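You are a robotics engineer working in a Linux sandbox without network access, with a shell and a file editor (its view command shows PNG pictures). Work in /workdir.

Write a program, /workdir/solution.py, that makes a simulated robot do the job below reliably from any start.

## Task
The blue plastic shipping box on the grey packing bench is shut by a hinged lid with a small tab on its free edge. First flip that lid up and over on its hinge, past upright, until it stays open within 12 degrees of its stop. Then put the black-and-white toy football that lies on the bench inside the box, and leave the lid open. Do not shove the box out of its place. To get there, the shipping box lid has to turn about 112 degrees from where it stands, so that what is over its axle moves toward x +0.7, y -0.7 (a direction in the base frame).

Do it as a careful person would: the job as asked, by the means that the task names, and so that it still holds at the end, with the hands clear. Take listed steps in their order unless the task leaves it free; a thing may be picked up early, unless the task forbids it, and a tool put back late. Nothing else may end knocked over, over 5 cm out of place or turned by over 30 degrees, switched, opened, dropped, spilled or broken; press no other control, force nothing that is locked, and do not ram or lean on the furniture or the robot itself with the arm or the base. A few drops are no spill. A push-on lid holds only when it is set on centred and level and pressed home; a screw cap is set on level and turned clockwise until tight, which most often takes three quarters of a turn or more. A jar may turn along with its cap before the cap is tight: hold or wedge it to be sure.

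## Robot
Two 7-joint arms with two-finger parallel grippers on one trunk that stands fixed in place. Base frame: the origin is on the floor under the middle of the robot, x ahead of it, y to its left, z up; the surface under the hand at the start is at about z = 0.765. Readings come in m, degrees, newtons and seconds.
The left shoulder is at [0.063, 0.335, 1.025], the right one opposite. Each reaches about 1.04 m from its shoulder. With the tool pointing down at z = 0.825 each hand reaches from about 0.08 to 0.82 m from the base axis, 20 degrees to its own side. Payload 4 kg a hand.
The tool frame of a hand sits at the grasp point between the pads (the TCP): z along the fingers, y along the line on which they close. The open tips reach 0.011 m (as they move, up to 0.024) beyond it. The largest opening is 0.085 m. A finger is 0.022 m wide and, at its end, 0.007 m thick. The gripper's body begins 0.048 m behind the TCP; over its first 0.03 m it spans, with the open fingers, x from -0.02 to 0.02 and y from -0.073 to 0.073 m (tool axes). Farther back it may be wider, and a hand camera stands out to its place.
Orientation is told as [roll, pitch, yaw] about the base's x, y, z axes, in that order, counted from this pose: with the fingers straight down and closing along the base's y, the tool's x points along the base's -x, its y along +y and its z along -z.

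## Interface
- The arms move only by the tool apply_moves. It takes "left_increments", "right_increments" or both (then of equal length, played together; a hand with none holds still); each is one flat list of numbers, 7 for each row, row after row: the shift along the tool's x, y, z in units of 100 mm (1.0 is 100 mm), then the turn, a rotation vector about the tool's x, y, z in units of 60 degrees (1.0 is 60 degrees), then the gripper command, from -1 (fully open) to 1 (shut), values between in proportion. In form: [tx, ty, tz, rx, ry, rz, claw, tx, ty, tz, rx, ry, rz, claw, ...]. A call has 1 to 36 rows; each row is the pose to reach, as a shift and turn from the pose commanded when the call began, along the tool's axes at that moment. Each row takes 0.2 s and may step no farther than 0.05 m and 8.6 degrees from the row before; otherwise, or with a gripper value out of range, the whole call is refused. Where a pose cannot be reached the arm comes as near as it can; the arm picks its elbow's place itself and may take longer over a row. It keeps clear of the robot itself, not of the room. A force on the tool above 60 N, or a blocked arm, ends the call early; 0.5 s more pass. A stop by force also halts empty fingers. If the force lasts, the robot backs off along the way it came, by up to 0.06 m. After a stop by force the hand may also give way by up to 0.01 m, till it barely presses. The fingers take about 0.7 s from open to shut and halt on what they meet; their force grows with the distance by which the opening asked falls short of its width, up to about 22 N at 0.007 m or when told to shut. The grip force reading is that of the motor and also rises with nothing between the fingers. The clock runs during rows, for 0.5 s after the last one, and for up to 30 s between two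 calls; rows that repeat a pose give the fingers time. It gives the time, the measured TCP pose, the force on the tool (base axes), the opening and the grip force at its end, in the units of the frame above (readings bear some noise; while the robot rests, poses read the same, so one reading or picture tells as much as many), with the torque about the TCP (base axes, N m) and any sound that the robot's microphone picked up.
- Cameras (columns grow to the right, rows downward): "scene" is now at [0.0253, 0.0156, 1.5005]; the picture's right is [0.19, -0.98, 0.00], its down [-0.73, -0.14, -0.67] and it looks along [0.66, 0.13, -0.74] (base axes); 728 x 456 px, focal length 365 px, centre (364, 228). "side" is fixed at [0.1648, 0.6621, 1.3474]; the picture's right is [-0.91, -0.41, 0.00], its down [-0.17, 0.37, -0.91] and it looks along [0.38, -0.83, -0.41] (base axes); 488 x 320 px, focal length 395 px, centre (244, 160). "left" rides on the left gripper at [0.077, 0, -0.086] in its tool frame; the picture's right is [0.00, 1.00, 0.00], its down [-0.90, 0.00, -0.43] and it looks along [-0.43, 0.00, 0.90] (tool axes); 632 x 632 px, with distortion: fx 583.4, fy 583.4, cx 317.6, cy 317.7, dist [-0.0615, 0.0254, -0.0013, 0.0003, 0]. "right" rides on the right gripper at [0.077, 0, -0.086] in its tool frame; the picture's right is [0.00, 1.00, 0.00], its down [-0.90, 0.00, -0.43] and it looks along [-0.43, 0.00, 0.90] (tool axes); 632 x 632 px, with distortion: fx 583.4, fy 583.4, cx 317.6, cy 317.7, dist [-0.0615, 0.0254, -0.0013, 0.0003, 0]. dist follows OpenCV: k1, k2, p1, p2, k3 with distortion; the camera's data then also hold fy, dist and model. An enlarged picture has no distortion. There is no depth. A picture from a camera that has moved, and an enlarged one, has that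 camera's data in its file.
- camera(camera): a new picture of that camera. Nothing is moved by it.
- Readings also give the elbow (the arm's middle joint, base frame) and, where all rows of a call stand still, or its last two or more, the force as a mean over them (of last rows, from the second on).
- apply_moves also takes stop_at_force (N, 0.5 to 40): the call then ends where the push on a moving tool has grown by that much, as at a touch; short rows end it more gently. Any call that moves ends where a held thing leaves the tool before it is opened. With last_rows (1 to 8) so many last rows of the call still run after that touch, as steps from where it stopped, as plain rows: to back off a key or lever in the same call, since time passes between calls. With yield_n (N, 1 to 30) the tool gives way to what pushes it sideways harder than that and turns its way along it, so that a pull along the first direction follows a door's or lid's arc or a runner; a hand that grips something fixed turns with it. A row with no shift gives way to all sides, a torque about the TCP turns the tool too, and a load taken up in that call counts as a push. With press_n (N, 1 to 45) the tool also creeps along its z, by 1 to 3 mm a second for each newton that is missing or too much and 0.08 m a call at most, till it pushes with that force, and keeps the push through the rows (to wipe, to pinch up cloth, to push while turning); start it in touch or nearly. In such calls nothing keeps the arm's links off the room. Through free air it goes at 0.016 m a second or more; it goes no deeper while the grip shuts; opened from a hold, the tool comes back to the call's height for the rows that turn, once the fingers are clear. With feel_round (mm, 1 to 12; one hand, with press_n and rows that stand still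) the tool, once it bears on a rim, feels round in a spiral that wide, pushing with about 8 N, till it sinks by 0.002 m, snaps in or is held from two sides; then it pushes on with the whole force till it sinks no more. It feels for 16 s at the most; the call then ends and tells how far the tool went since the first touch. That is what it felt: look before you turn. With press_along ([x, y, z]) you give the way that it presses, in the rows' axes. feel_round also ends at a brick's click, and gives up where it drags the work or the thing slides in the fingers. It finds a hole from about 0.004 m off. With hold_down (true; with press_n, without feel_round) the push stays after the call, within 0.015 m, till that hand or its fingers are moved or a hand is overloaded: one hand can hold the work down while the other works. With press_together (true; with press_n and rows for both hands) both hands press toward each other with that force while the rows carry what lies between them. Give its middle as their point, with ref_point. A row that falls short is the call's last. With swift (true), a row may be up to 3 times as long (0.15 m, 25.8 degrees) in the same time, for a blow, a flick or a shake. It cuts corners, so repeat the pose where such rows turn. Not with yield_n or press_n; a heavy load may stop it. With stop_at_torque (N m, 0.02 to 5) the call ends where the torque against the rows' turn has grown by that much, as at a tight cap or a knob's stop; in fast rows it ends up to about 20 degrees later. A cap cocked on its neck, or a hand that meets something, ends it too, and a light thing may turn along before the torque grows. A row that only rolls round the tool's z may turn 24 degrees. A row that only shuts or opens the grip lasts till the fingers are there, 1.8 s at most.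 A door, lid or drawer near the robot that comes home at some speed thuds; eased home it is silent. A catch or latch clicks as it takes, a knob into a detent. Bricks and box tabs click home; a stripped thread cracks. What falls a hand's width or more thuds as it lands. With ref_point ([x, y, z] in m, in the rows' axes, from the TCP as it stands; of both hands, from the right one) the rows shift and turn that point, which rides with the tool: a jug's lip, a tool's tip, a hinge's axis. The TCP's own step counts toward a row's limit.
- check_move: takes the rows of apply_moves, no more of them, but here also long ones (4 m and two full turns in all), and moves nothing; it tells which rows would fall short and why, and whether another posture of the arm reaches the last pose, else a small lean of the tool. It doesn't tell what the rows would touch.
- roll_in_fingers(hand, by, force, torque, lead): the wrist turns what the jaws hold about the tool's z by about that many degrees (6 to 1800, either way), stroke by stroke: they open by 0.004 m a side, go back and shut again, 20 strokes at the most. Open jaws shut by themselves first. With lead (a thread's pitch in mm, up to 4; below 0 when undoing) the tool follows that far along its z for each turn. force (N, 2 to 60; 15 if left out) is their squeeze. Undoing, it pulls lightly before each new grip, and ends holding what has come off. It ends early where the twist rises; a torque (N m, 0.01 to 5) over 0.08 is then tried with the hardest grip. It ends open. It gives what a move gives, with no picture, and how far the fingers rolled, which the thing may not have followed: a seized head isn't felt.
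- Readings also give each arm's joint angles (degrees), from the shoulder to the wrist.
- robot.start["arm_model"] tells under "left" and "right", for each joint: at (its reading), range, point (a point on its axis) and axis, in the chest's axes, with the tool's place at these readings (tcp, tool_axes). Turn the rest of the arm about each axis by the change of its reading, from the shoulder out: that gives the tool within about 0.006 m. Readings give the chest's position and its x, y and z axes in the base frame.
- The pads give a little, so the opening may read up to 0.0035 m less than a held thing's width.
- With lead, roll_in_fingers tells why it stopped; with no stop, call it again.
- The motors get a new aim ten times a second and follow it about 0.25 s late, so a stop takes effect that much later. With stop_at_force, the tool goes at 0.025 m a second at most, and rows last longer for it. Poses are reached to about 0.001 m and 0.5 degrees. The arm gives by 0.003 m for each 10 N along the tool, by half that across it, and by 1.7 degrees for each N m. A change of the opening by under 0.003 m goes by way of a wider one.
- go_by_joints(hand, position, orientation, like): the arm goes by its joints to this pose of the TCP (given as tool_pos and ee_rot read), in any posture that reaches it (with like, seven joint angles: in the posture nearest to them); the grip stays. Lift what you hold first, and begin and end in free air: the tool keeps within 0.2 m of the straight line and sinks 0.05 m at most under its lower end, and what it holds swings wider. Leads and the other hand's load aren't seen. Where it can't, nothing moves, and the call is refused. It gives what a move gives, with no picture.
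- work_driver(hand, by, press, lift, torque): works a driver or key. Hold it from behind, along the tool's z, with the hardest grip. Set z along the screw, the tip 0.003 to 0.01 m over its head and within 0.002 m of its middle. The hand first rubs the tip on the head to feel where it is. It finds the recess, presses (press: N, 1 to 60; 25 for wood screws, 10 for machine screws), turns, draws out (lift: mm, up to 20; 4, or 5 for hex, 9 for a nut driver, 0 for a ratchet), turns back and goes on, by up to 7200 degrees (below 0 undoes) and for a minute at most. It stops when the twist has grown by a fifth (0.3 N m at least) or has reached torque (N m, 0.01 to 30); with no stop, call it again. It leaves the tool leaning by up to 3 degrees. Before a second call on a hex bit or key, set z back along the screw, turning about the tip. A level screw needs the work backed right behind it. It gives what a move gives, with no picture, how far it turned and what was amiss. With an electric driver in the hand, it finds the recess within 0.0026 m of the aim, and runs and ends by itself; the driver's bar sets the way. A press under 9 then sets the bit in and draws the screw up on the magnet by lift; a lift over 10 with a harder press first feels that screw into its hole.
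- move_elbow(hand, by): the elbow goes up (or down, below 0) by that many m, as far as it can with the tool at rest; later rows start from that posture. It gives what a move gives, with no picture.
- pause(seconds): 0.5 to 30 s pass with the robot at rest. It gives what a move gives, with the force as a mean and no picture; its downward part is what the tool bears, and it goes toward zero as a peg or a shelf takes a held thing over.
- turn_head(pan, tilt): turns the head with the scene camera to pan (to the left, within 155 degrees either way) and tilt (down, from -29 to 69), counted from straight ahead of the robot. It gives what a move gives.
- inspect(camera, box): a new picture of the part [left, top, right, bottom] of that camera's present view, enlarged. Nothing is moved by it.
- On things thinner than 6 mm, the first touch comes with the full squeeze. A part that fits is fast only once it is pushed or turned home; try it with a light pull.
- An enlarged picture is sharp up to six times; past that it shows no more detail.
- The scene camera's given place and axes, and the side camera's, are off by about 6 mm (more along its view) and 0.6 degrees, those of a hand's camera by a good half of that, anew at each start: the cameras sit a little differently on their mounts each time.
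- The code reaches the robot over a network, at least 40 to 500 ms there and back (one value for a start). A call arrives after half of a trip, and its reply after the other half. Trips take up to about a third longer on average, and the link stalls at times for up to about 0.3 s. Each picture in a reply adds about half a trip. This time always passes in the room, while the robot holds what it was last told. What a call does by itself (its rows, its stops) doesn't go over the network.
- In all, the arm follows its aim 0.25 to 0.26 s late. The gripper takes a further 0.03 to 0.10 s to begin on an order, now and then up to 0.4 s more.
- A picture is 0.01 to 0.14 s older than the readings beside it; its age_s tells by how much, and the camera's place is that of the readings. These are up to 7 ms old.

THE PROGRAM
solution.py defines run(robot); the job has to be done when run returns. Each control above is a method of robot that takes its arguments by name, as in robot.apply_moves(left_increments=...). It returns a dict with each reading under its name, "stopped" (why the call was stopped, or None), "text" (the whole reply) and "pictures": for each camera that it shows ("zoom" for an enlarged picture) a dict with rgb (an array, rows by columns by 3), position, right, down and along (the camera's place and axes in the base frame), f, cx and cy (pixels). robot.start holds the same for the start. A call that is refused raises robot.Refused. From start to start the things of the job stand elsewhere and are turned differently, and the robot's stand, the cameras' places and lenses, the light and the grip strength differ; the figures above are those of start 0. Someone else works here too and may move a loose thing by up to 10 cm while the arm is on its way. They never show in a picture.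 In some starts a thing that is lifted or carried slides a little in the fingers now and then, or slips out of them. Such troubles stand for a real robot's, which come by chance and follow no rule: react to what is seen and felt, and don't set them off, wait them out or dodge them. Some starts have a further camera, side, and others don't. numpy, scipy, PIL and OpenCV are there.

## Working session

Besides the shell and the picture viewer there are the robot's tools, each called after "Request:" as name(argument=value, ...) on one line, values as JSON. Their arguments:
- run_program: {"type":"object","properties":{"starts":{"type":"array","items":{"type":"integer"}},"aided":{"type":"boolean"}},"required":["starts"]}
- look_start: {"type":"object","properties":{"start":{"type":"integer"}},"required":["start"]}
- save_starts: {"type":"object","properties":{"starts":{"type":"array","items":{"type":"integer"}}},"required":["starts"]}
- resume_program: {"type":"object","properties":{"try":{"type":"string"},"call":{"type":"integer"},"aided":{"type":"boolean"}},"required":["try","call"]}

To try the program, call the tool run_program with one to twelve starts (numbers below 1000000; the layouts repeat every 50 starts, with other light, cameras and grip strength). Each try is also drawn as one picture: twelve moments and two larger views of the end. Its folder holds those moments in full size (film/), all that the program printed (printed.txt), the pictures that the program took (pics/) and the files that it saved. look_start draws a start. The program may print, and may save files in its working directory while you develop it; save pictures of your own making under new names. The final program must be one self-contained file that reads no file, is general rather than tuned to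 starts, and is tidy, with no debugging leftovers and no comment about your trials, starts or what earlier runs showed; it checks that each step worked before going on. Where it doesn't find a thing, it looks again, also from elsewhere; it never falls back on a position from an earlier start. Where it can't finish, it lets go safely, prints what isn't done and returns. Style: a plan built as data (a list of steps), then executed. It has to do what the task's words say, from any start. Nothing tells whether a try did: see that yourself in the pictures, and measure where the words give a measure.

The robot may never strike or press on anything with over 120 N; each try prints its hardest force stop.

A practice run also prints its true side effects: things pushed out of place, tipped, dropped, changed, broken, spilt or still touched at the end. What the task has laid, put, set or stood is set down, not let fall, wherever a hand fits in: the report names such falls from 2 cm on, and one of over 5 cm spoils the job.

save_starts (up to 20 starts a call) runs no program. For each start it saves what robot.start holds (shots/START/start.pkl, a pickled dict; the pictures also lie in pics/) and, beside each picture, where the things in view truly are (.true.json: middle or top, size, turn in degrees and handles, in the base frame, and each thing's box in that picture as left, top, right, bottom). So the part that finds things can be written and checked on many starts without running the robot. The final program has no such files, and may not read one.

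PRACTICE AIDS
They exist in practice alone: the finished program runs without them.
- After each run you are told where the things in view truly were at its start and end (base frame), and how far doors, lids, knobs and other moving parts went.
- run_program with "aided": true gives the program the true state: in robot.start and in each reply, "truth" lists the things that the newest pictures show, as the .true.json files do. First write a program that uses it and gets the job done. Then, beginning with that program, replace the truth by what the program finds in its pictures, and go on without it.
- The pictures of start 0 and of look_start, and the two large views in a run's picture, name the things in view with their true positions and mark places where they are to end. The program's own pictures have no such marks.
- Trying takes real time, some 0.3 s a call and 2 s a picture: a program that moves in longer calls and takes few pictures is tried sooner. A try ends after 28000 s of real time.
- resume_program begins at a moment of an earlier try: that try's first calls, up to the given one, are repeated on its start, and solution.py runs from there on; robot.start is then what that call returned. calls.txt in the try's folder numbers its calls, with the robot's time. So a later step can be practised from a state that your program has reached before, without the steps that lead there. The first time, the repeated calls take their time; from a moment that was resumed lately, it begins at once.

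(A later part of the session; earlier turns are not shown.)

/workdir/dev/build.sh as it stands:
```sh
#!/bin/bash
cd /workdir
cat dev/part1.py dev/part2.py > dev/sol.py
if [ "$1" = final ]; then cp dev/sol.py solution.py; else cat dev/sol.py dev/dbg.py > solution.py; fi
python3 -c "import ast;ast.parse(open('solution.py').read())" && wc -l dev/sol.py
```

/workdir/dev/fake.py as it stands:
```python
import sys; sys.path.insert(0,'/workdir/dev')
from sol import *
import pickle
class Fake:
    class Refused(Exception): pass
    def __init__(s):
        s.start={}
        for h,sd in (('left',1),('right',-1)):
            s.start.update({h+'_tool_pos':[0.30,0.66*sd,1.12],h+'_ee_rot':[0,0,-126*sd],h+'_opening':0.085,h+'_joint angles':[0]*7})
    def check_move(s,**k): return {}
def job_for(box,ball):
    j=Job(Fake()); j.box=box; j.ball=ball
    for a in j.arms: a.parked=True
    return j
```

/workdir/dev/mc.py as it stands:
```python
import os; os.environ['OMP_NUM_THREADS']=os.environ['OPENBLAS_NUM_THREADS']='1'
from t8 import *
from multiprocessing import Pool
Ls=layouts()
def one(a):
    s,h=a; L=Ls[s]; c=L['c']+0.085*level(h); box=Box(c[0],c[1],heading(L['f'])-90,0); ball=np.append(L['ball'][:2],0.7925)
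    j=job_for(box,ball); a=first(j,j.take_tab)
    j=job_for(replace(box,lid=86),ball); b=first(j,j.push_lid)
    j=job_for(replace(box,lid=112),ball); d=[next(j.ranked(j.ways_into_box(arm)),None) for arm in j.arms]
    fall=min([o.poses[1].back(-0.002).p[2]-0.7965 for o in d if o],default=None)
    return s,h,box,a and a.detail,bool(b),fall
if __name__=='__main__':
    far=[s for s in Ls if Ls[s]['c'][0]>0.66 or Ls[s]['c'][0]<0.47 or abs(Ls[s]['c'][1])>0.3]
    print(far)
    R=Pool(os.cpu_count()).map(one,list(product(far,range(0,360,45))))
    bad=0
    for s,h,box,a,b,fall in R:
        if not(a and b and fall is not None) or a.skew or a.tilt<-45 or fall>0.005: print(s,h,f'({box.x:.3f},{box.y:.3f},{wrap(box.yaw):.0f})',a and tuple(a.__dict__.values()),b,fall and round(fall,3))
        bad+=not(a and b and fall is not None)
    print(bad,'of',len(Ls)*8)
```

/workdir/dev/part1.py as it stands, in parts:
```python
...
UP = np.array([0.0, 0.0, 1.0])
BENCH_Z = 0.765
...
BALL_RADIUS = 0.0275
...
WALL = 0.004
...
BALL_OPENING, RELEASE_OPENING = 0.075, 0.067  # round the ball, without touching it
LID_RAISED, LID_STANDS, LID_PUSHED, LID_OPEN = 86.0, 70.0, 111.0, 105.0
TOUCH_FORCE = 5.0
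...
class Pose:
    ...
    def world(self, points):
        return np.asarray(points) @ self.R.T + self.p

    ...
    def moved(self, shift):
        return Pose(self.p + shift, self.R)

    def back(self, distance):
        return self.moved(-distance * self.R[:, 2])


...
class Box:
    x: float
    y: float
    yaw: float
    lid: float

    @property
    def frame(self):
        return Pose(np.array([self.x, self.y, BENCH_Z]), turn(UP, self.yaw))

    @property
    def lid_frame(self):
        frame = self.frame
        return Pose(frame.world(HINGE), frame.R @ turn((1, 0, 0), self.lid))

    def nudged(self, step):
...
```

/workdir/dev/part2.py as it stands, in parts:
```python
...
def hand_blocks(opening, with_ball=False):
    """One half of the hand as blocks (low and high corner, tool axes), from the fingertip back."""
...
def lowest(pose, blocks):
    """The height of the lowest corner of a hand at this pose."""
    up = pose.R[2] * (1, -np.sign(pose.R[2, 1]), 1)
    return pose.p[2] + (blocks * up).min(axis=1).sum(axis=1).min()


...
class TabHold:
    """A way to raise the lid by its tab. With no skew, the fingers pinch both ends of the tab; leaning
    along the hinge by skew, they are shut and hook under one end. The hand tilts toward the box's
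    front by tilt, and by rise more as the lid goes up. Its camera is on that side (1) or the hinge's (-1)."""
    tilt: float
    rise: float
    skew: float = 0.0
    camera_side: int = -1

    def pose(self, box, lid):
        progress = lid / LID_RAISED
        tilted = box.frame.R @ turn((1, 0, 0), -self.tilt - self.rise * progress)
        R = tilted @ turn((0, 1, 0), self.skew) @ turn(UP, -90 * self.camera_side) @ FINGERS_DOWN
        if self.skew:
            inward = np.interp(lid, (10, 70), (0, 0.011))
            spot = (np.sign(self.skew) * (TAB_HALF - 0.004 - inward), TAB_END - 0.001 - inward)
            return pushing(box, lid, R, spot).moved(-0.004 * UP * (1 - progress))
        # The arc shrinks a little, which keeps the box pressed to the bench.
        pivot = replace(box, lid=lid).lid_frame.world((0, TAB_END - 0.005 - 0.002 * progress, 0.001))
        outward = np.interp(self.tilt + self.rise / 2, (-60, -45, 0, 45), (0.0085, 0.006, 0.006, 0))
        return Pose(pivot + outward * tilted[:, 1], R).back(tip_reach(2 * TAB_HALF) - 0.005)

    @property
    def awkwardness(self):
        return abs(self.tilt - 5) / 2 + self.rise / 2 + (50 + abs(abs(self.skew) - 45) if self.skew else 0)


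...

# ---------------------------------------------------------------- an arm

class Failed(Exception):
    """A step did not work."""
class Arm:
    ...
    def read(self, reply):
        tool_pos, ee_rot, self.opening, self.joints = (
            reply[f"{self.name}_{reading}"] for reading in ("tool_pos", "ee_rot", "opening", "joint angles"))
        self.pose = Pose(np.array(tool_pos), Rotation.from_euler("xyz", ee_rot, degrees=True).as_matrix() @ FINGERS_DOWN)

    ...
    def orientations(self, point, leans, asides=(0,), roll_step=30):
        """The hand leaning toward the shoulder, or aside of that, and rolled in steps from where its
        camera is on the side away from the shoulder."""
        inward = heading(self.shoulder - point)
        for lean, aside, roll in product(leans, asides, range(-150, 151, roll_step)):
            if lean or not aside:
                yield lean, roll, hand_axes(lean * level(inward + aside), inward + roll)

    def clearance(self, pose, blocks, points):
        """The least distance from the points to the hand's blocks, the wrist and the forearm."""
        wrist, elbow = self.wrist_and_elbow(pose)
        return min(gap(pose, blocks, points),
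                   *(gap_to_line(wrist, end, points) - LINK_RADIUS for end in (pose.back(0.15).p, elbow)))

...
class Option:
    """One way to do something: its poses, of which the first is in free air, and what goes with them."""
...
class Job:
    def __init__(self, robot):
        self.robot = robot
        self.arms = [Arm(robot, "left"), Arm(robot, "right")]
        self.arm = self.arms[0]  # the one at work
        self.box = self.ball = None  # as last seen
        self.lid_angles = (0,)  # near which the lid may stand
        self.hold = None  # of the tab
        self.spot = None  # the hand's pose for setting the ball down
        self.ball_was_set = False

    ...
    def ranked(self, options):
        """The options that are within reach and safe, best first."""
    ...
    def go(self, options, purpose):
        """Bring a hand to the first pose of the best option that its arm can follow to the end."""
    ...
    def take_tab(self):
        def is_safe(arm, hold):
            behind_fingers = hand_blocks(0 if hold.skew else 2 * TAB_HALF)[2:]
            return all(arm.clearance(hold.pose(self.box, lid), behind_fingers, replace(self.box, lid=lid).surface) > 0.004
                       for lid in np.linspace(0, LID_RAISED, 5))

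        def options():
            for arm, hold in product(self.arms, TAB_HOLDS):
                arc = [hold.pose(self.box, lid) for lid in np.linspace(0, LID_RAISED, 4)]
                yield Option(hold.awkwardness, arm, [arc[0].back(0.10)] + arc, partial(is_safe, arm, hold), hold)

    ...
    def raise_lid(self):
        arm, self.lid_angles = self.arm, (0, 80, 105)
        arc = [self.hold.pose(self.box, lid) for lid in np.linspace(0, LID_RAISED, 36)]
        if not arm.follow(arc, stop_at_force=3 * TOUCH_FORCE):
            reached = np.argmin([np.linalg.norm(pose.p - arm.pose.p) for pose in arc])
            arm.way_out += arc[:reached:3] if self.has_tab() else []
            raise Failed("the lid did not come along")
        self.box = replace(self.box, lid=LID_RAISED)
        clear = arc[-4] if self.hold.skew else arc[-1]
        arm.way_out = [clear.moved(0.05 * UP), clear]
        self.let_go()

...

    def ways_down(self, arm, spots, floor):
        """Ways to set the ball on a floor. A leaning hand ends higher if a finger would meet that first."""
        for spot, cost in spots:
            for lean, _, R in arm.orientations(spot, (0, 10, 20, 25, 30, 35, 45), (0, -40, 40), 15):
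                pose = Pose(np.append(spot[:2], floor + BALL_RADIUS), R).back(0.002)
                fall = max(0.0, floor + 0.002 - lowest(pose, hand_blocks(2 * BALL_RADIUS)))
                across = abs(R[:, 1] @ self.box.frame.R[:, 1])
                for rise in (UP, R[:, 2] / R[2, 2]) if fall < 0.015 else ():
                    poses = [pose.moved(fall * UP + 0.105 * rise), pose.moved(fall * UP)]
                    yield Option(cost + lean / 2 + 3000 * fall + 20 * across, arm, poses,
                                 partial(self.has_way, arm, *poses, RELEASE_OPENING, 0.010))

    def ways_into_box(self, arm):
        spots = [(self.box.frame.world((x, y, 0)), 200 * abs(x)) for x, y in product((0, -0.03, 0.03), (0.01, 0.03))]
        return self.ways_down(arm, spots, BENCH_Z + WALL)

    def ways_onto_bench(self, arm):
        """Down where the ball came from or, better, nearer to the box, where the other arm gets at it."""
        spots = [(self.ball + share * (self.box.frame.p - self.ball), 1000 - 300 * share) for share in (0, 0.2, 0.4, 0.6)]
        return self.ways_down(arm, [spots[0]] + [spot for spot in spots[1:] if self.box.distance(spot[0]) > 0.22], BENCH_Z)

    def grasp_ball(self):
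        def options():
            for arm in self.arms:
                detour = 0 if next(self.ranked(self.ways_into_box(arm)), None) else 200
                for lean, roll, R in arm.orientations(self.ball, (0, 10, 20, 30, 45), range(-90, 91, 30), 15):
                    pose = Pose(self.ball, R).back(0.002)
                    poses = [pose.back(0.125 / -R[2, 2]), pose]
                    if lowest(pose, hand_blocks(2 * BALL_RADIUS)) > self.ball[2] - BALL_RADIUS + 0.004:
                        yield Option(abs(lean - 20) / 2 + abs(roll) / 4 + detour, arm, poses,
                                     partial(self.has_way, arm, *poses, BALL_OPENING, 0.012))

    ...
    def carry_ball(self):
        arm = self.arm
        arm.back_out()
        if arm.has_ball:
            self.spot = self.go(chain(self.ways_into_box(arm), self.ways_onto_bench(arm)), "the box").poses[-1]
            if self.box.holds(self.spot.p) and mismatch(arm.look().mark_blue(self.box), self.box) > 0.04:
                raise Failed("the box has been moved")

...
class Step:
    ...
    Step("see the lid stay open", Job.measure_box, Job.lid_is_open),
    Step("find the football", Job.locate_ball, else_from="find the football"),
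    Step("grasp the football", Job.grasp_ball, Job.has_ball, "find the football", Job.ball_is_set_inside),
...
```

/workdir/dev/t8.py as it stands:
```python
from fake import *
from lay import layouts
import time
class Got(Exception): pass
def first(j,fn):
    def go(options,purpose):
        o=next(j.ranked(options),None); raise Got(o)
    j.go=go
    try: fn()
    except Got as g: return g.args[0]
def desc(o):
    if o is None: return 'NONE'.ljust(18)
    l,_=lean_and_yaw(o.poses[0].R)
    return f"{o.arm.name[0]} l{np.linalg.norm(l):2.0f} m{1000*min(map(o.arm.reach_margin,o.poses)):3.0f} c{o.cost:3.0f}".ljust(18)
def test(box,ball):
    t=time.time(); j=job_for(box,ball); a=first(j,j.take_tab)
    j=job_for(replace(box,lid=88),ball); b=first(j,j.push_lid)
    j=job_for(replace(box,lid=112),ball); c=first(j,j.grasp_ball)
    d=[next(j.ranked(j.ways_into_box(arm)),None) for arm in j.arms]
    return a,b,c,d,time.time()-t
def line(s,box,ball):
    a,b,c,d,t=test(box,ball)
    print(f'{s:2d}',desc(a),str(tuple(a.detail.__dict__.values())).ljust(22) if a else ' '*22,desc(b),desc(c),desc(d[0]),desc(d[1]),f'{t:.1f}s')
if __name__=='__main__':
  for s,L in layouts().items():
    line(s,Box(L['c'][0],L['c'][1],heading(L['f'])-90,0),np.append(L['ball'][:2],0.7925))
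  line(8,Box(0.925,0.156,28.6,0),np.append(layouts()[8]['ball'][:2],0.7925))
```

```bash
cd /workdir; python3 - <<'E'
s=open('dev/part2.py').read()
def rep(a,b,n=1):
    global s
    assert s.count(a)>=1,a
    s=s.replace(a,b)
rep('''Its camera is on that side (1) or the hinge's (-1)."""
    tilt: float
    rise: float
    skew: float = 0.0
    camera_side: int = -1

    def pose(self, box, lid):
        progress = lid / LID_RAISED
''','''Its camera is on that side (1) or the hinge's (-1).
    It lets go at the lid angle end."""
    tilt: float
    rise: float
    skew: float
    camera_side: int
    end: float

    def pose(self, box, lid):
        progress = lid / self.end
''')
old=s[s.index("    @property\n    def awkwardness"):s.index("# ---------------------------------------------------------------- an arm")]
rep(old,'''    def arc(self, box, count):
        return {lid: self.pose(box, lid) for lid in np.linspace(0, self.end, count)}

    @property
    def awkwardness(self):
        hooking = 50 + abs(abs(self.skew) - 45) if self.skew else 0
        return abs(self.tilt - 5) / 2 + self.rise / 2 + hooking + LID_FLIPPED - self.end


TAB_HOLDS = [TabHold(*hold, end) for end in (LID_FLIPPED, LID_RAISED) for hold in chain(
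    product((-20, -10, 0, 10, 20), (0, 15, 30), [0], [-1]),
    product((-45, -35, -25), (0, 15, 30), [0], [1]),
    product((-60, -55), [0], [0], [1]),
    product((15, 25, 35), (0, 15, 30, 45), (-55, -45, -35, 35, 45, 55), [-1]))]


''')
rep('''            return all(arm.clearance(hold.pose(self.box, lid), behind_fingers, replace(self.box, lid=lid).surface) > 0.004
                       for lid in np.linspace(0, LID_RAISED, 5))
''','''            return all(arm.clearance(pose, behind_fingers, replace(self.box, lid=lid).surface) > 0.004
                       for lid, pose in hold.arc(self.box, 6).items())
''')
rep("arc = [hold.pose(self.box, lid) for lid in np.linspace(0, LID_RAISED, 4)]","arc = list(hold.arc(self.box, 5).values())")
rep("arc = [self.hold.pose(self.box, lid) for lid in np.linspace(0, LID_RAISED, 36)]","arc = list(self.hold.arc(self.box, 36).values())")
rep("self.box = replace(self.box, lid=LID_RAISED)","self.box = replace(self.box, lid=self.hold.end)")
rep("LID_PUSHED","LID_FLIPPED")
# placing
rep('''    def ways_down(self, arm, spots, floor):
        """Ways to set the ball on a floor. A leaning hand ends higher if a finger would meet that first."""
''','''    def ways_down(self, arm, spots, floor):
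        """Ways to set the ball on a floor. A leaning hand ends higher if a finger would meet that first."""
''')
old=s[s.index("    def ways_into_box"):s.index("    def ways_onto_bench")]
rep(old,'''    def plan_placing(self):
        """Each arm's best ways into the box: down to its floor or, if no hand gets there, nearly."""
        spots = [(self.box.frame.world((x, y, 0)), 200 * abs(x)) for x, y in product((0, -0.03, 0.03), (0.01, 0.03))]
        for height in (0, 0.017, 0.035):
            self.ways_in = {arm: list(islice(self.ranked(self.ways_down(arm, spots, BENCH_Z + WALL + height)), 12))
                            for arm in self.arms}
            if any(self.ways_in.values()):
                return
        raise Failed("no arm reaches into the box")

''')
rep('''                detour = 0 if next(self.ranked(self.ways_into_box(arm)), None) else 200
''','''                detour = 0 if self.ways_in[arm] else 200
''')
rep("self.go(chain(self.ways_into_box(arm), self.ways_onto_bench(arm)), \"the box\")","self.go(self.ways_in[arm] or self.ways_onto_bench(arm), \"a place for the football\")")
rep("1000 - 300 * share","-300 * share")
rep('''        self.spot = None  # the hand''','''        self.ways_in = {}  # of each arm into the box
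        self.spot = None  # the hand''')
rep('''    Step("find the football", Job''','''    Step("find a way into the box", Job.plan_placing),
    Step("find the football", Job''')
open('dev/part2.py','w').write(s)
s=open('dev/part1.py').read()
rep("LID_RAISED, LID_STANDS, LID_PUSHED, LID_OPEN = 86.0, 70.0, 111.0, 105.0","LID_STANDS, LID_RAISED, LID_OPEN, LID_FLIPPED = 70.0, 86.0, 105.0, 110.0")
open('dev/part1.py','w').write(s)
E
dev/build.sh; cd dev; python3 - <<'E'
s=open('mc.py').read()
s=s.replace("d=[next(j.ranked(j.ways_into_box(arm)),None) for arm in j.arms]","d=placing(j)").replace("b=first(j,j.push_lid)","b=first(j,j.push_lid) if a and a.detail.end<100 else True")
s=s.replace("far=[s for s in Ls if Ls[s]['c'][0]>0.66 or Ls[s]['c'][0]<0.47 or abs(Ls[s]['c'][1])>0.3]","far=[4,8,13]")
open('mc.py','w').write(s)
s=open('t8.py').read()
s=s.replace("d=[next(j.ranked(j.ways_into_box(arm)),None) for arm in j.arms]\n","").replace("c=first(j,j.grasp_ball)\n    ","d=placing(j); c=first(j,j.grasp_ball)\n").replace("def desc(o):","""def placing(j):
    try: j.plan_placing()
    except Failed: pass
    return [(j.ways_in[a] or [None])[0] for a in j.arms]
def desc(o):""")
open('t8.py','w').write(s)
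E
python3 t8.py; python3 mc.py
```

```text
999 dev/sol.py
 0 l l20 m 44 c  8    (20, 0, 0, -1, 110.0)  l l15 m 67 c  8    r l45 m 97 c 20    l l 0 m 95 c  0    r l 0 m 81 c  2    4.1s
 1 l l25 m 35 c 30    (-25, 30, 0, 1, 110.0) l l 0 m 44 c 10    l l20 m 83 c  0    l l 0 m 76 c  2    r l 0 m 41 c  3    3.0s
 2 l l10 m 52 c  8    (-10, 0, 0, -1, 110.0) l l15 m 80 c  8    l l20 m 69 c  0    l l 0 m 68 c  2    r l10 m 51 c  7    2.7s
 3 l l10 m 78 c  2    (10, 0, 0, -1, 110.0)  l l 0 m 53 c  0    l l10 m 50 c  5    l l 0 m 96 c  1    r l45 m  6 c 61    2.6s
 4 l l55 m 57 c 30    (-55, 0, 0, 1, 110.0)  r l45 m 80 c 62    l l20 m 89 c  0    l l30 m 12 c 28    r l30 m 33 c 19    3.6s
 5 l l10 m 65 c  8    (-10, 0, 0, -1, 110.0) l l 0 m 64 c  0    r l20 m 85 c  0    l l 0 m107 c  1    r l10 m 65 c  6    3.2s
 6 l l 0 m 65 c  2    (0, 0, 0, -1, 110.0)   l l 0 m 65 c  0    l l30 m 49 c  5    l l 0 m 91 c  1    r l 0 m 49 c  1    2.8s
 7 l l 0 m 77 c  2    (0, 0, 0, -1, 110.0)   l l 0 m 75 c  0    r l20 m 84 c  0    l l 0 m 89 c  1    r l 0 m106 c  2    2.7s
 8 l l50 m 66 c 60    (25, 0, -45, -1, 110.0) l l45 m 45 c 22    l l20 m 90 c  0    l l30 m 45 c 46    NONE               3.8s
 9 l l20 m 79 c 15    (20, 15, 0, -1, 110.0) l l30 m 76 c 15    l l20 m 81 c  0    l l 0 m 83 c  2    r l45 m 61 c 75    3.7s
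10 l l10 m 38 c 10    (10, 15, 0, -1, 110.0) l l30 m 75 c 15    r l20 m 49 c 15    l l 0 m 90 c  2    r l 0 m108 c  0    3.2s
11 l l10 m 55 c  2    (10, 0, 0, -1, 110.0)  l l15 m 70 c  8    r l20 m 83 c  0    l l 0 m 96 c  3    r l 0 m 67 c  2    2.8s
12 l l20 m 73 c 12    (-20, 0, 0, -1, 110.0) l l15 m 66 c  8    l l10 m 51 c  5    l l 0 m 52 c  2    r l20 m 42 c 17    4.2s
13 l l25 m 40 c 15    (-25, 0, 0, 1, 110.0)  l l15 m 45 c  8    l l20 m 63 c  0    l l10 m 61 c  7    r l45 m 28 c 67    6.5s
14 l l10 m 56 c 18    (10, 30, 0, -1, 110.0) l l45 m 79 c 22    l l20 m 98 c  0    l l10 m 62 c  5    r l20 m 51 c 16    4.9s
15 l l10 m 63 c  8    (-10, 0, 0, -1, 110.0) l l15 m 74 c  8    r l20 m 48 c  0    l l 0 m 78 c  1    r l 0 m 71 c  2    3.2s
16 l l20 m 68 c 15    (20, 15, 0, -1, 110.0) l l30 m 57 c 15    l l30 m 85 c  5    l l 0 m 71 c  3    r l10 m 56 c  7    3.0s
17 l l 0 m 38 c  2    (0, 0, 0, -1, 110.0)   l l15 m 74 c  8    r l20 m 77 c  0    l l 0 m 93 c  2    r l20 m 39 c 11    3.8s
18 l l 0 m 66 c  2    (0, 0, 0, -1, 110.0)   l l 0 m 66 c  0    l l20 m103 c  0    l l 0 m 89 c  2    NONE               3.5s
19 l l25 m 66 c 15    (-25, 0, 0, 1, 110.0)  l l15 m 70 c  8    l l20 m 82 c  0    l l 0 m 54 c  3    r l10 m 49 c  7    3.6s
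20 l l25 m 87 c 15    (-25, 0, 0, 1, 110.0)  l l15 m 71 c  8    l l20 m 43 c  0    l l 0 m 51 c  3    r l10 m 48 c  7    4.1s
21 l l25 m 64 c 15    (-25, 0, 0, 1, 110.0)  l l15 m 36 c 18    r l20 m 99 c  0    l l10 m 43 c  5    r l45 m  7 c 67    2.7s
22 l l10 m 40 c  2    (10, 0, 0, -1, 110.0)  l l 0 m 42 c  0    l l20 m 59 c  0    l l 0 m 82 c  1    r l 0 m 99 c  1    2.9s
23 l l 0 m 46 c  2    (0, 0, 0, -1, 110.0)   l l 0 m 50 c  0    l l20 m 82 c  0    l l 0 m 94 c  1    r l10 m 45 c  6    3.0s
24 l l20 m 51 c 15    (20, 15, 0, -1, 110.0) l l30 m 52 c 15    r l20 m 55 c  0    l l 0 m 51 c  1    r l 0 m107 c  2    2.9s
25 l l 0 m 75 c  2    (0, 0, 0, -1, 110.0)   l l 0 m 41 c  0    l l20 m 47 c  0    l l 0 m107 c  1    r l 0 m 74 c  4    2.8s
26 l l 0 m 66 c  2    (0, 0, 0, -1, 110.0)   l l 0 m 66 c  0    l l20 m 73 c  0    l l 0 m 79 c  1    r l25 m  4 c 37    4.6s
27 l l25 m 52 c 15    (-25, 0, 0, 1, 110.0)  r l15 m 80 c  8    r l20 m 70 c  0    l l10 m 58 c  8    r l 0 m 59 c  2    2.7s
28 l l 0 m 44 c  2    (0, 0, 0, -1, 110.0)   l l 0 m 45 c  0    l l20 m 98 c  0    l l 0 m 81 c  2    r l25 m 52 c 15    2.8s
29 l l10 m 72 c  8    (-10, 0, 0, -1, 110.0) l l 0 m 45 c  0    l l20 m 99 c  0    l l 0 m 94 c  0    r l45 m 33 c 74    3.3s
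 8 l l55 m 51 c 72    (35, 15, -45, -1, 110.0) l l60 m 38 c 30    l l20 m 90 c  0    l l35 m  8 c 51    NONE               4.7s
[4, 8, 13]
4 0 (0.894,-0.024,-94) (-60, 0, 0, 1, 110.0) True None
4 45 (0.869,0.036,-94) (-60, 0, 0, 1, 110.0) True None
4 315 (0.869,-0.084,-94) (-55, 0, 0, 1, 110.0) True 0.026
8 0 (0.938,0.130,17) (35, 15, -45, -1, 110.0) True 0.045
8 45 (0.913,0.190,17) (25, 0, -45, -1, 110.0) True 0.027
8 90 (0.853,0.215,17) (25, 0, -45, -1, 110.0) True 0.006
8 135 (0.793,0.190,17) (25, 0, -45, -1, 110.0) True 0.0
8 225 (0.793,0.070,17) (25, 0, -45, -1, 110.0) True 0.0
8 270 (0.853,0.045,17) (35, 0, -45, -1, 110.0) True 0.01
8 315 (0.913,0.070,17) (35, 15, -45, -1, 110.0) True 0.041
13 0 (0.801,0.183,-171) (25, 0, 45, -1, 110.0) True 0.0
13 45 (0.776,0.243,-171) (25, 0, 45, -1, 110.0) True 0.0
13 315 (0.776,0.123,-171) (-60, 0, 0, 1, 110.0) True 0.0
2 of 240
```

```bash
cd /workdir; python3 - <<'E'
s=open('dev/part2.py').read()
def rep(a,b,n=1):
    global s
    assert s.count(a)>=1,a
    s=s.replace(a,b)
old=s[s.index("    def ways_down"):s.index("    def ways_onto_bench")]
rep(old,'''    def ways_down(self, arm, spots, floor, height=0.0):
        """Ways to bring the ball to this height over a floor, or a little higher if a finger would meet that."""
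        for spot, cost in spots:
            for lean, _, R in arm.orientations(spot, (0, 10, 20, 25, 30, 35, 45), (0, -40, 40), 15):
                pose = Pose(np.append(spot[:2], floor + BALL_RADIUS), R).back(0.002)
                fall = max(height, floor + 0.002 - lowest(pose, hand_blocks(2 * BALL_RADIUS)))
                across = abs(R[:, 1] @ self.box.frame.R[:, 1])
                for rise in (UP, R[:, 2] / R[2, 2]) if fall <= max(height, 0.015) else ():
                    poses = [pose.moved(fall * UP + (0.105 - fall) * rise), pose.moved(fall * UP)]
                    yield Option(cost + lean / 2 + 3000 * fall + 20 * across, arm, poses,
                                 partial(self.has_way, arm, *poses, RELEASE_OPENING, 0.010))

    def plan_placing(self):
        """Each arm's best ways into the box: down to its floor or, if no hand gets there, nearly."""
        spots = [(self.box.frame.world((x, y, 0)), 200 * abs(x)) for x, y in product((0, -0.03, 0.03), (0.01, 0.03))]
        for height in (0.0, 0.017, 0.042):
            self.ways_in = {arm: list(islice(self.ranked(self.ways_down(arm, spots, BENCH_Z + WALL, height)), 12))
                            for arm in self.arms}
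            if any(self.ways_in.values()):
                return
        raise Failed("no arm reaches into the box")

''')
open('dev/part2.py','w').write(s)
E
dev/build.sh; cd dev; python3 mc.py
```

```text
999 dev/sol.py
[4, 8, 13]
4 0 (0.894,-0.024,-94) (-60, 0, 0, 1, 110.0) True None
4 45 (0.869,0.036,-94) (-60, 0, 0, 1, 110.0) True None
4 315 (0.869,-0.084,-94) (-55, 0, 0, 1, 110.0) True 0.042
8 0 (0.938,0.130,17) (35, 15, -45, -1, 110.0) True 0.042
8 45 (0.913,0.190,17) (25, 0, -45, -1, 110.0) True 0.017
8 90 (0.853,0.215,17) (25, 0, -45, -1, 110.0) True 0.006
8 135 (0.793,0.190,17) (25, 0, -45, -1, 110.0) True 0.0
8 225 (0.793,0.070,17) (25, 0, -45, -1, 110.0) True 0.0
8 270 (0.853,0.045,17) (35, 0, -45, -1, 110.0) True 0.01
8 315 (0.913,0.070,17) (35, 15, -45, -1, 110.0) True 0.042
13 0 (0.801,0.183,-171) (25, 0, 45, -1, 110.0) True 0.0
13 45 (0.776,0.243,-171) (25, 0, 45, -1, 110.0) True 0.0
13 315 (0.776,0.123,-171) (-60, 0, 0, 1, 110.0) True 0.0
2 of 240
```

Request:
run_program(starts=[8,4,1,13,14,27], aided=true)

```text
start 8: the program ran to its end; ended at 130 s after 52 calls; force stops 0; side effects: none; picture: runs/014_start8/film.png
truly, at the start (base frame, m): shipping box lid middle [0.852, 0.133, 0.853], turned to -0.0 degrees (shut 0.0, open 112.0); toy football middle [0.39, -0.228, 0.792], turned -126.0 degrees; shipping box middle [0.853, 0.13, 0.807], turned -163.0 degrees
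truly, at the end (base frame, m): shipping box lid middle [0.886, 0.024, 0.927], turned to 112.0 degrees (shut 0.0, open 112.0); toy football middle [0.89, 0.157, 0.796], turned -106.0 degrees; shipping box middle [0.856, 0.131, 0.807], turned -164.0 degrees
truly, parts that move: shipping box lid turns from 0 (shut) to 112 (open) degrees: -0 at the start, -0 to 112 on the way, 112 at the end; start button slides from 0 (shut) to 5 (open) mm: -0 at the start, -0 to -0 on the way, -0 at the end; stop button slides from 0 (shut) to 5 (open) mm: -0 at the start, -0 to -0 on the way, -0 at the end; main switch turns from 0 (shut) to 90 (open) degrees: 90 at the start, 90 to 90 on the way, 90 at the end; jog button slides from 0 (shut) to 5 (open) mm: -0 at the start, -0 to -0 on the way, -0 at the end; lane selector turns from -60 (shut) to 60 (open) degrees: -60 at the start, -60 to -60 on the way, -60 at the end; reset button slides from 0 (shut) to 5 (open) mm: -0 at the start, -0 to -0 on the way, -0 at the end; direction selector turns from -45 (shut) to 45 (open) degrees: 45 at the start, 45 to 45 on the way, 45 at the end
Done: the lid is open and the football lies in the box.

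start 4: the program ran to its end; ended at 115 s after 54 calls; force stops 0; side effects: none; picture: runs/014_start4/film.png
truly, at the start (base frame, m): shipping box lid middle [0.812, -0.024, 0.853], turned to -0.0 degrees (shut 0.0, open 112.0); toy football middle [0.46, -0.18, 0.792], turned 152.0 degrees; shipping box middle [0.809, -0.024, 0.807], turned 86.0 degrees
truly, at the end (base frame, m): shipping box lid middle [0.699, -0.015, 0.93], turned to 107.3 degrees (shut 0.0, open 112.0); toy football middle [0.811, -0.051, 0.796], turned 160.0 degrees; shipping box middle [0.803, -0.022, 0.807], turned 86.0 degrees
truly, parts that move: shipping box lid turns from 0 (shut) to 112 (open) degrees: -0 at the start, -0 to 107.3 on the way, 107.3 at the end; start button slides from 0 (shut) to 5 (open) mm: -0 at the start, -0 to -0 on the way, -0 at the end; stop button slides from 0 (shut) to 5 (open) mm: -0 at the start, -0 to -0 on the way, -0 at the end; main switch turns from 0 (shut) to 90 (open) degrees: 90 at the start, 90 to 90 on the way, 90 at the end; lane selector turns from -60 (shut) to 60 (open) degrees: -60 at the start, -60 to -60 on the way, -60 at the end; reset button slides from 0 (shut) to 5 (open) mm: -0 at the start, -0 to -0 on the way, -0 at the end; direction selector turns from -45 (shut) to 45 (open) degrees: 45 at the start, 45 to 45 on the way, 45 at the end; jog button slides from 0 (shut) to 5 (open) mm: -0 at the start, -0 to -0 on the way, -0 at the end
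Done: the lid is open and the football lies in the box.

start 1: the program ran to its end; ended at 119 s after 60 calls; force stops 0; side effects: none; picture: runs/014_start1/film.png
truly, at the start (base frame, m): shipping box lid middle [0.47, 0.187, 0.853], turned to -0.0 degrees (shut 0.0, open 112.0); toy football middle [0.541, -0.059, 0.792], turned 28.0 degrees; shipping box middle [0.468, 0.189, 0.807], turned 44.0 degrees
truly, at the end (base frame, m): shipping box lid middle [0.389, 0.274, 0.93], turned to 107.8 degrees (shut 0.0, open 112.0); toy football middle [0.47, 0.193, 0.796], turned 19.0 degrees; shipping box middle [0.463, 0.198, 0.807], turned 44.0 degrees; biscuit box middle [0.536, 0.64, 0.82], turned -84.0 degrees
truly, parts that move: shipping box lid turns from 0 (shut) to 112 (open) degrees: -0 at the start, -0 to 107.8 on the way, 107.8 at the end; start button slides from 0 (shut) to 5 (open) mm: -0 at the start, -0 to -0 on the way, -0 at the end; stop button slides from 0 (shut) to 5 (open) mm: -0 at the start, -0 to -0 on the way, -0 at the end; main switch turns from 0 (shut) to 90 (open) degrees: 90 at the start, 90 to 90 on the way, 90 at the end; jog button slides from 0 (shut) to 5 (open) mm: -0 at the start, -0 to -0 on the way, -0 at the end; lane selector turns from -60 (shut) to 60 (open) degrees: -60 at the start, -60 to -60 on the way, -60 at the end; reset button slides from 0 (shut) to 5 (open) mm: -0 at the start, -0 to -0 on the way, -0 at the end
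Could not see the lid stay open: the box is not where it was.
Done: the lid is open and the football lies in the box.

start 13: the program ran to its end; ended at 117 s after 54 calls; force stops 0; side effects: none; picture: runs/014_start13/film.png
truly, at the start (base frame, m): shipping box lid middle [0.716, 0.18, 0.853], turned to -0.0 degrees (shut 0.0, open 112.0); toy football middle [0.55, -0.26, 0.792], turned -179.0 degrees; shipping box middle [0.716, 0.183, 0.807], turned 9.0 degrees
truly, at the end (base frame, m): shipping box lid middle [0.701, 0.298, 0.927], turned to 112.0 degrees (shut 0.0, open 112.0); toy football middle [0.724, 0.158, 0.796], turned 159.0 degrees; shipping box middle [0.718, 0.188, 0.807], turned 9.0 degrees
truly, parts that move: shipping box lid turns from 0 (shut) to 112 (open) degrees: -0 at the start, -0 to 112 on the way, 112 at the end; start button slides from 0 (shut) to 5 (open) mm: -0 at the start, -0 to -0 on the way, -0 at the end; stop button slides from 0 (shut) to 5 (open) mm: -0 at the start, -0 to -0 on the way, -0 at the end; jog button slides from 0 (shut) to 5 (open) mm: -0 at the start, -0 to -0 on the way, -0 at the end; main switch turns from 0 (shut) to 90 (open) degrees: 90 at the start, 90 to 90 on the way, 90 at the end; reset button slides from 0 (shut) to 5 (open) mm: -0 at the start, -0 to -0 on the way, -0 at the end; lane selector turns from -60 (shut) to 60 (open) degrees: -60 at the start, -60 to -60 on the way, -60 at the end
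Done: the lid is open and the football lies in the box.

start 14: the program ran to its end; ended at 188 s after 87 calls; force stops 0; side effects: none; picture: runs/014_start14/film.png
truly, at the start (base frame, m): shipping box lid middle [0.721, 0.094, 0.853], turned to -0.0 degrees (shut 0.0, open 112.0); toy football middle [0.55, -0.154, 0.792], turned 121.0 degrees; shipping box middle [0.724, 0.094, 0.807], turned -96.0 degrees
truly, at the end (base frame, m): shipping box lid middle [0.854, 0.084, 0.929], turned to 109.3 degrees (shut 0.0, open 112.0); toy football middle [0.737, 0.092, 0.796], turned 163.0 degrees; shipping box middle [0.747, 0.093, 0.807], turned -95.0 degrees
truly, parts that move: shipping box lid turns from 0 (shut) to 112 (open) degrees: -0 at the start, -0 to 109.3 on the way, 109.3 at the end; start button slides from 0 (shut) to 5 (open) mm: -0 at the start, -0 to -0 on the way, -0 at the end; main switch turns from 0 (shut) to 90 (open) degrees: 90 at the start, 90 to 90 on the way, 90 at the end; stop button slides from 0 (shut) to 5 (open) mm: -0 at the start, -0 to -0 on the way, -0 at the end; jog button slides from 0 (shut) to 5 (open) mm: -0 at the start, -0 to -0 on the way, -0 at the end; reset button slides from 0 (shut) to 5 (open) mm: -0 at the start, -0 to -0 on the way, -0 at the end; lane selector turns from -60 (shut) to 60 (open) degrees: -60 at the start, -60 to -60 on the way, -60 at the end
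Could not raise the lid: the lid did not come along.
Could not see the lid stay open: the check after it failed.
Done: the lid is open and the football lies in the box.

start 27: the program ran to its end; ended at 138 s after 56 calls; force stops 0; side effects: none; picture: runs/014_start27/film.png
truly, at the start (base frame, m): shipping box lid middle [0.64, -0.079, 0.853], turned to -0.0 degrees (shut 0.0, open 112.0); toy football middle [0.624, -0.309, 0.792], turned 0.0 degrees; shipping box middle [0.638, -0.077, 0.807], turned 47.0 degrees
truly, at the end (base frame, m): shipping box lid middle [0.553, 0.003, 0.93], turned to 106.9 degrees (shut 0.0, open 112.0); toy football middle [0.649, -0.092, 0.796], turned -40.0 degrees; shipping box middle [0.628, -0.069, 0.807], turned 46.0 degrees
truly, parts that move: shipping box lid turns from 0 (shut) to 112 (open) degrees: -0 at the start, -0 to 106.9 on the way, 106.9 at the end; start button slides from 0 (shut) to 5 (open) mm: -0 at the start, -0 to -0 on the way, -0 at the end; stop button slides from 0 (shut) to 5 (open) mm: -0 at the start, -0 to -0 on the way, -0 at the end; main switch turns from 0 (shut) to 90 (open) degrees: 90 at the start, 90 to 90 on the way, 90 at the end; jog button slides from 0 (shut) to 5 (open) mm: -0 at the start, -0 to -0 on the way, -0 at the end; lane selector turns from -60 (shut) to 60 (open) degrees: -60 at the start, -60 to -60 on the way, -60 at the end; reset button slides from 0 (shut) to 5 (open) mm: -0 at the start, -0 to -0 on the way, -0 at the end; emergency stop knob slides from 0 (shut) to 13 (open) mm: 0 at the start, 0 to 0 on the way, 0 at the end
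Done: the lid is open and the football lies in the box.
```

```bash
cd /workdir; cut -c1-200 runs/014_start14/log.txt | sed -n 10,70p; echo; cut -c1-200 runs/014_start1/log.txt | sed -n 11,52p
```

```text
   box Box(0.7232,0.0920,84.5,lid 0.0) ball [ 0.544  -0.156   0.7925] cpu 1.3
== take hold of the tab t=24.5
    #9 t=29.9 left 9 rows -> [0.6144, 0.1037, 0.962] rpy [-0.1, 10.0, 174.9] open 0.0849 grip 0.1 F [-0.7, 0.0, -0.6] J [4, 42, -40, 71, 33, 68, -39]  
    went to the tab: left cost 18 lean 10 margin 0.056 TabHold(tilt=10, rise=30, skew=0, camera_side=-1, end=110.0)
    #10 camera left TRUE box(0.724,0.094,84.3,lid -0.0) ball [0.55, -0.154, 0.792]
    fit Box(0.7225,0.0935,84.5,lid 0.0) mismatch 0.0000
    #11 t=34.0 left 6 rows -> [0.6245, 0.1042, 0.9035] rpy [-0.2, 10.0, 174.8] open 0.0849 grip 0.0 F [0.2, -0.7, 0.0] J [5, 46, -37, 74, 35, 61, -41]  
    #12 camera left TRUE box(0.724,0.094,84.3,lid -0.0) ball [0.55, -0.154, 0.792]
    fit Box(0.7229,0.0942,84.6,lid 0.0) mismatch 0.0000
    #13 t=37.3 left 5 rows -> [0.631, 0.1043, 0.8639] rpy [-0.2, 10.0, 174.8] open 0.0849 grip 0.0 F [0.3, -0.4, 0.7] J [5, 50, -36, 75, 38, 57, -43]  
    #14 camera left TRUE box(0.724,0.094,84.3,lid -0.0) ball [0.55, -0.154, 0.792]
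    fit Box(0.7240,0.0948,84.7,lid 0.0) mismatch 0.0000
    #15 t=40.0 left 4 rows -> [0.6311, 0.1043, 0.8643] rpy [-0.2, 10.0, 174.8] open 0.0662 grip 0.0 F [0.5, 0.7, 0.2] J [5, 49, -36, 76, 38, 57, -43]  
    #16 t=41.9 left 4 rows -> [0.6314, 0.1042, 0.8646] rpy [-0.1, 10.0, 174.8] open 0.0599 grip 4.5 F [-0.4, 0.0, 1.1] J [5, 49, -36, 76, 38, 57, -43]  
   box Box(0.7232,0.0940,84.5,lid 0.0) ball [ 0.544  -0.156   0.7925] cpu 0.7
== raise the lid t=41.9
    #17 t=50.2 left 36 rows -> [0.7134, 0.0959, 1.0062] rpy [0.0, 26.5, 174.7] open 0.0583 grip 0.0 F [0.4, 0.1, -0.6] J [6, 42, -36, 66, 41, 58, -40] STOP stopped in row 21 (left hand): the held thin
   box Box(0.7232,0.0940,84.5,lid 0.0) ball [ 0.544  -0.156   0.7925] cpu 0.0
Could not raise the lid: the lid did not come along.
    #18 t=52.1 left 4 rows -> [0.7134, 0.096, 1.0061] rpy [0.0, 26.5, 174.7] open 0.0705 grip 0.1 F [-0.3, -0.2, -0.4] J [6, 42, -36, 66, 41, 58, -40]  
    #19 t=55.1 left 6 rows -> [0.6135, 0.103, 0.9638] rpy [0.0, 10.1, 174.7] open 0.0705 grip 0.1 F [0.3, 0.2, 0.1] J [4, 41, -38, 71, 31, 68, -38]  
    #20 t=57.9 left 4 rows -> [0.6135, 0.1027, 0.9647] rpy [0.0, 10.1, 174.7] open 0.0851 grip 0.0 F [0.4, 0.0, -0.3] J [4, 41, -38, 71, 31, 68, -38]  
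== measure the box t=57.9
    #22 t=60.2 left 5 rows -> [0.6766, 0.1614, 1.1288] rpy [16.1, 25.7, -166.4] open 0.0851 grip 0.1 F [-0.2, -0.2, -1.0] J [-10, 30, -43, 67, 25, 61, -40]  
    went to a place to look from: left cost 2 lean 30 margin 0.071 
    #23 camera left TRUE box(0.720,0.096,84.9,lid -0.0) ball [0.55, -0.154, 0.792]
   box Box(0.7178,0.0944,84.7,lid 0.0) ball [ 0.544  -0.156   0.7925] cpu 0.3
== take hold of the tab t=60.2
    #25 t=64.0 left 5 rows -> [0.6073, 0.1045, 0.9637] rpy [-0.1, 10.1, 174.5] open 0.0851 grip 0.0 F [-0.3, -0.3, 0.2] J [4, 41, -40, 72, 32, 68, -39]  
    went to the tab: left cost 18 lean 10 margin 0.061 TabHold(tilt=10, rise=30, skew=0, camera_side=-1, end=110.0)
    #26 camera left TRUE box(0.720,0.096,84.9,lid -0.0) ball [0.55, -0.154, 0.792]
    fit Box(0.7183,0.0958,84.8,lid 0.0) mismatch 0.0000
    #27 t=68.1 left 7 rows -> [0.6178, 0.1046, 0.9042] rpy [0.0, 10.1, 174.6] open 0.0851 grip 0.0 F [0.1, 0.1, -0.3] J [4, 45, -37, 76, 34, 60, -41]  
    #28 camera left TRUE box(0.720,0.096,84.9,lid -0.0) ball [0.55, -0.154, 0.792]
    fit Box(0.7191,0.0960,84.9,lid 0.0) mismatch 0.0000
    #29 t=71.3 left 5 rows -> [0.6258, 0.1042, 0.8651] rpy [0.1, 10.1, 174.6] open 0.0851 grip 0.0 F [0.0, 0.9, -0.2] J [5, 48, -35, 77, 36, 56, -42]  
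    #30 camera left TRUE box(0.720,0.096,84.9,lid -0.0) ball [0.55, -0.154, 0.792]
    fit Box(0.7192,0.0963,85.0,lid 0.0) mismatch 0.0000
    #31 t=74.1 left 4 rows -> [0.6259, 0.1046, 0.8656] rpy [0.0, 10.1, 175.1] open 0.0665 grip 0.0 F [0.7, 0.1, 0.4] J [5, 48, -35, 77, 36, 56, -42]  
    #32 t=76.1 left 4 rows -> [0.6258, 0.1045, 0.8655] rpy [0.1, 10.1, 175.1] open 0.0599 grip 5.2 F [0.5, -0.8, -0.5] J [5, 48, -35, 77, 36, 56, -42]  
   box Box(0.7190,0.0961,84.9,lid 0.0) ball [ 0.544  -0.156   0.7925] cpu 0.9
== raise the lid t=76.1
    #33 t=89.8 left 36 rows -> [0.8431, 0.0849, 1.0164] rpy [-0.1, 40.0, 174.8] open 0.0599 grip 5.1 F [0.6, -0.5, 1.3] J [10, 52, -30, 49, 46, 49, -37]  
    #34 t=92.0 left 4 rows -> [0.8427, 0.0847, 1.0153] rpy [-0.1, 40.1, 174.8] open 0.0701 grip 0.0 F [0.1, -0.7, -0.5] J [10, 52, -30, 50, 46, 49, -38]  
    #35 t=93.1 left 1 rows -> [0.8427, 0.0847, 1.0151] rpy [-0.1, 40.1, 174.8] open 0.0701 grip 0.1 F [0.2, 0.5, 0.4] J [10, 52, -30, 50, 46, 49, -38]  
    #36 t=94.6 left 3 rows -> [0.8431, 0.0848, 1.0655] rpy [0.0, 40.0, 174.8] open 0.0701 grip 0.0 F [0.7, 0.3, -0.5] J [11, 51, -33, 42, 46, 57, -33]  
    #37 t=96.6 left 4 rows -> [0.8434, 0.0853, 1.0653] rpy [-0.1, 40.1, 174.8] open 0.0853 grip 0.1 F [-0.2, 0.1, -0.1] J [11, 51, -33, 42, 46, 57, -33]  
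   box Box(0.7190,0.0961,84.9,lid 110.0) ball [ 0.544  -0.156   0.7925] cpu 0.0
== see the lid stay open t=96.6
    #39 t=99.2 left 6 rows -> [0.6732, 0.1644, 1.1735] rpy [15.9, 25.7, -166.1] open 0.0853 grip 0.1 F [0.3, 0.4, 0.1] J [-9, 29, -44, 60, 25, 69, -39]  
    went to a place to look from: left cost 2 lean 30 margin 0.070 
    #40 camera left TRUE box(0.747,0.093,84.9,lid 102.9) ball [0.55, -0.154, 0.792]
   box Box(0.7446,0.0924,85.3,lid 102.7) ball [ 0.544  -0.156   0.7925] cpu 0.2
Could not see the lid stay open: the check after it failed.
== measure the box t=99.2
    #42 t=101.8 left 1 rows -> [0.6983, 0.1596, 1.1747] rpy [15.9, 25.6, -166.2] open 0.0853 grip 0.1 F [-0.4, -0.5, 0.2] J [-6, 33, -43, 53, 26, 72, -38]  
    went to a place to look from: left cost 2 lean 30 margin 0.073 
    #43 camera left TRUE box(0.747,0.093,84.9,lid 102.9) ball [0.55, -0.154, 0.792]
   box Box(0.7447,0.0922,85.3,lid 102.7) ball [ 0.544  -0.156   0.7925] cpu 0.3
== see the lid stand t=101.8
    #45 t=104.2 left 1 rows -> [0.6981, 0.1598, 1.1747] rpy [16.0, 25.6, -166.1] open 0.0853 grip 0.0 F [-0.8, 0.2, 0.3] J [-6, 33, -43, 53, 26, 71, -38]  

== take hold of the tab t=22.6
    #9 t=27.7 left 12 rows -> [0.5, 0.1577, 0.9584] rpy [0.0, 24.8, 134.0] open 0.0855 grip 0.0 F [-0.1, 0.2, -0.5] J [-26, 23, -52, 111, 13, 32, 17]  
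    went to the tab: left cost 30 lean 25 margin 0.034 TabHold(tilt=-25, rise=30, skew=0, camera_side=1, end=110.0)
    #10 camera left TRUE box(0.468,0.189,43.8,lid -0.0) ball [0.541, -0.059, 0.792]
    fit Box(0.4675,0.1905,-136.1,lid 0.0) mismatch 0.0000
    #11 t=31.3 left 6 rows -> [0.5172, 0.1415, 0.9045] rpy [0.1, 24.8, 134.2] open 0.0855 grip 0.0 F [0.2, -0.4, -0.3] J [-16, 29, -42, 113, 20, 23, 11]  
    #12 camera left TRUE box(0.468,0.189,43.8,lid -0.0) ball [0.541, -0.059, 0.792]
    fit Box(0.4677,0.1901,-135.9,lid 0.0) mismatch 0.0000
    #13 t=34.2 left 5 rows -> [0.5307, 0.1272, 0.8682] rpy [0.0, 24.9, 134.1] open 0.0855 grip 0.0 F [-0.2, 0.7, 0.4] J [-9, 33, -35, 112, 23, 18, 8]  
    #14 camera left TRUE box(0.468,0.189,43.8,lid -0.0) ball [0.541, -0.059, 0.792]
    fit Box(0.4669,0.1913,-135.9,lid 0.0) mismatch 0.0000
    #15 t=36.6 left 4 rows -> [0.5305, 0.1274, 0.8684] rpy [0.0, 24.9, 134.1] open 0.0663 grip 0.0 F [-0.5, -0.4, -0.6] J [-9, 33, -35, 112, 23, 18, 8]  
    #16 t=38.3 left 4 rows -> [0.5304, 0.1277, 0.8687] rpy [-0.1, 24.9, 134.1] open 0.0602 grip 9.3 F [0.2, -0.7, 0.4] J [-9, 33, -35, 112, 23, 18, 8]  
   box Box(0.4676,0.1905,-136.1,lid 0.0) ball [ 0.549  -0.053   0.7925] cpu 0.6
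== raise the lid t=38.3
    #17 t=51.8 left 36 rows -> [0.3797, 0.2837, 1.0223] rpy [-0.1, -5.1, 134.0] open 0.0602 grip 9.4 F [-2.2, 1.1, 7.4] J [-26, 11, -43, 103, 10, 74, 26]  
    #18 t=54.0 left 4 rows -> [0.3794, 0.284, 1.0222] rpy [-0.1, -5.2, 134.0] open 0.0707 grip 0.1 F [1.0, -0.2, -0.2] J [-26, 10, -43, 103, 10, 74, 26]  
    #19 t=55.0 left 1 rows -> [0.3794, 0.284, 1.0222] rpy [-0.1, -5.2, 134.0] open 0.0707 grip 0.1 F [-0.2, 0.4, -0.1] J [-26, 10, -43, 103, 10, 74, 26]  
    #20 t=56.4 left 3 rows -> [0.379, 0.2822, 1.0698] rpy [-0.1, -5.1, 134.1] open 0.0707 grip 0.1 F [0.2, -0.8, -0.9] J [-26, 8, -43, 96, 8, 83, 28]  
    #21 t=58.1 left 4 rows -> [0.3786, 0.2818, 1.0699] rpy [-0.1, -5.1, 134.0] open 0.0852 grip 0.0 F [0.9, 0.1, 0.0] J [-26, 8, -43, 96, 8, 83, 28]  
   box Box(0.4676,0.1905,-136.1,lid 110.0) ball [ 0.549  -0.053   0.7925] cpu 0.0
== see the lid stay open t=58.1
    #23 t=60.3 left 5 rows -> [0.4991, 0.1859, 1.1823] rpy [4.2, 14.2, 131.3] open 0.0852 grip 0.0 F [0.2, 0.2, -0.6] J [-18, 19, -44, 66, 3, 89, 27]  
    went to a place to look from: left cost 0 lean 15 margin 0.049 
    #24 camera left TRUE box(0.463,0.198,43.8,lid 107.8) ball [0.541, -0.059, 0.792]
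   box Box(0.4676,0.1905,-136.1,lid 110.0) ball [ 0.549  -0.053   0.7925] cpu 0.5
Could not see the lid stay open: the box is not where it was.
== measure the box t=60.3
    #26 t=62.4 left 1 rows -> [0.4988, 0.1859, 1.1823] rpy [4.1, 14.4, 131.2] open 0.0852 grip 0.1 F [-0.2, -0.1, -0.2] J [-19, 18, -44, 66, 3, 89, 27]  
    went to a place to look from: left cost 0 lean 15 margin 0.049 
    #27 camera left TRUE box(0.463,0.198,43.8,lid 107.8) ball [0.541, -0.059, 0.792]
   box Box(0.4616,0.1998,-136.0,lid 107.5) ball [ 0.549  -0.053   0.7925] cpu 0.3
== see the lid stay open t=62.4
    #29 t=64.3 left 1 rows -> [0.4926, 0.1941, 1.1842] rpy [4.1, 14.5, 131.8] open 0.0852 grip 0.1 F [0.1, 0.6, 0.6] J [-21, 17, -44, 68, 2, 89, 28]  
    went to a place to look from: left cost 0 lean 15 margin 0.046 
    #30 camera left TRUE box(0.463,0.198,43.8,lid 107.8) ball [0.541, -0.059, 0.792]
   box Box(0.4618,0.1995,-136.0,lid 107.4) ball [ 0.549  -0.053   0.7925] cpu 0.5
== find a way into the box t=64.3
   box Box(0.4618,0.1995,-136.0,lid 107.4) ball [ 0.549  -0.053   0.7925] cpu 3.9
== find the football t=64.3
    #32 t=72.0 left 8 rows -> [0.5715, -0.0594, 1.0448] rpy [3.9, 14.4, 112.0] open 0.0852 grip 0.0 F [0.3, 0.4, 0.1] J [17, 46, -41, 48, 19, 82, 23]  
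    went to a place to look from: left cost 0 lean 15 margin 0.058 
```

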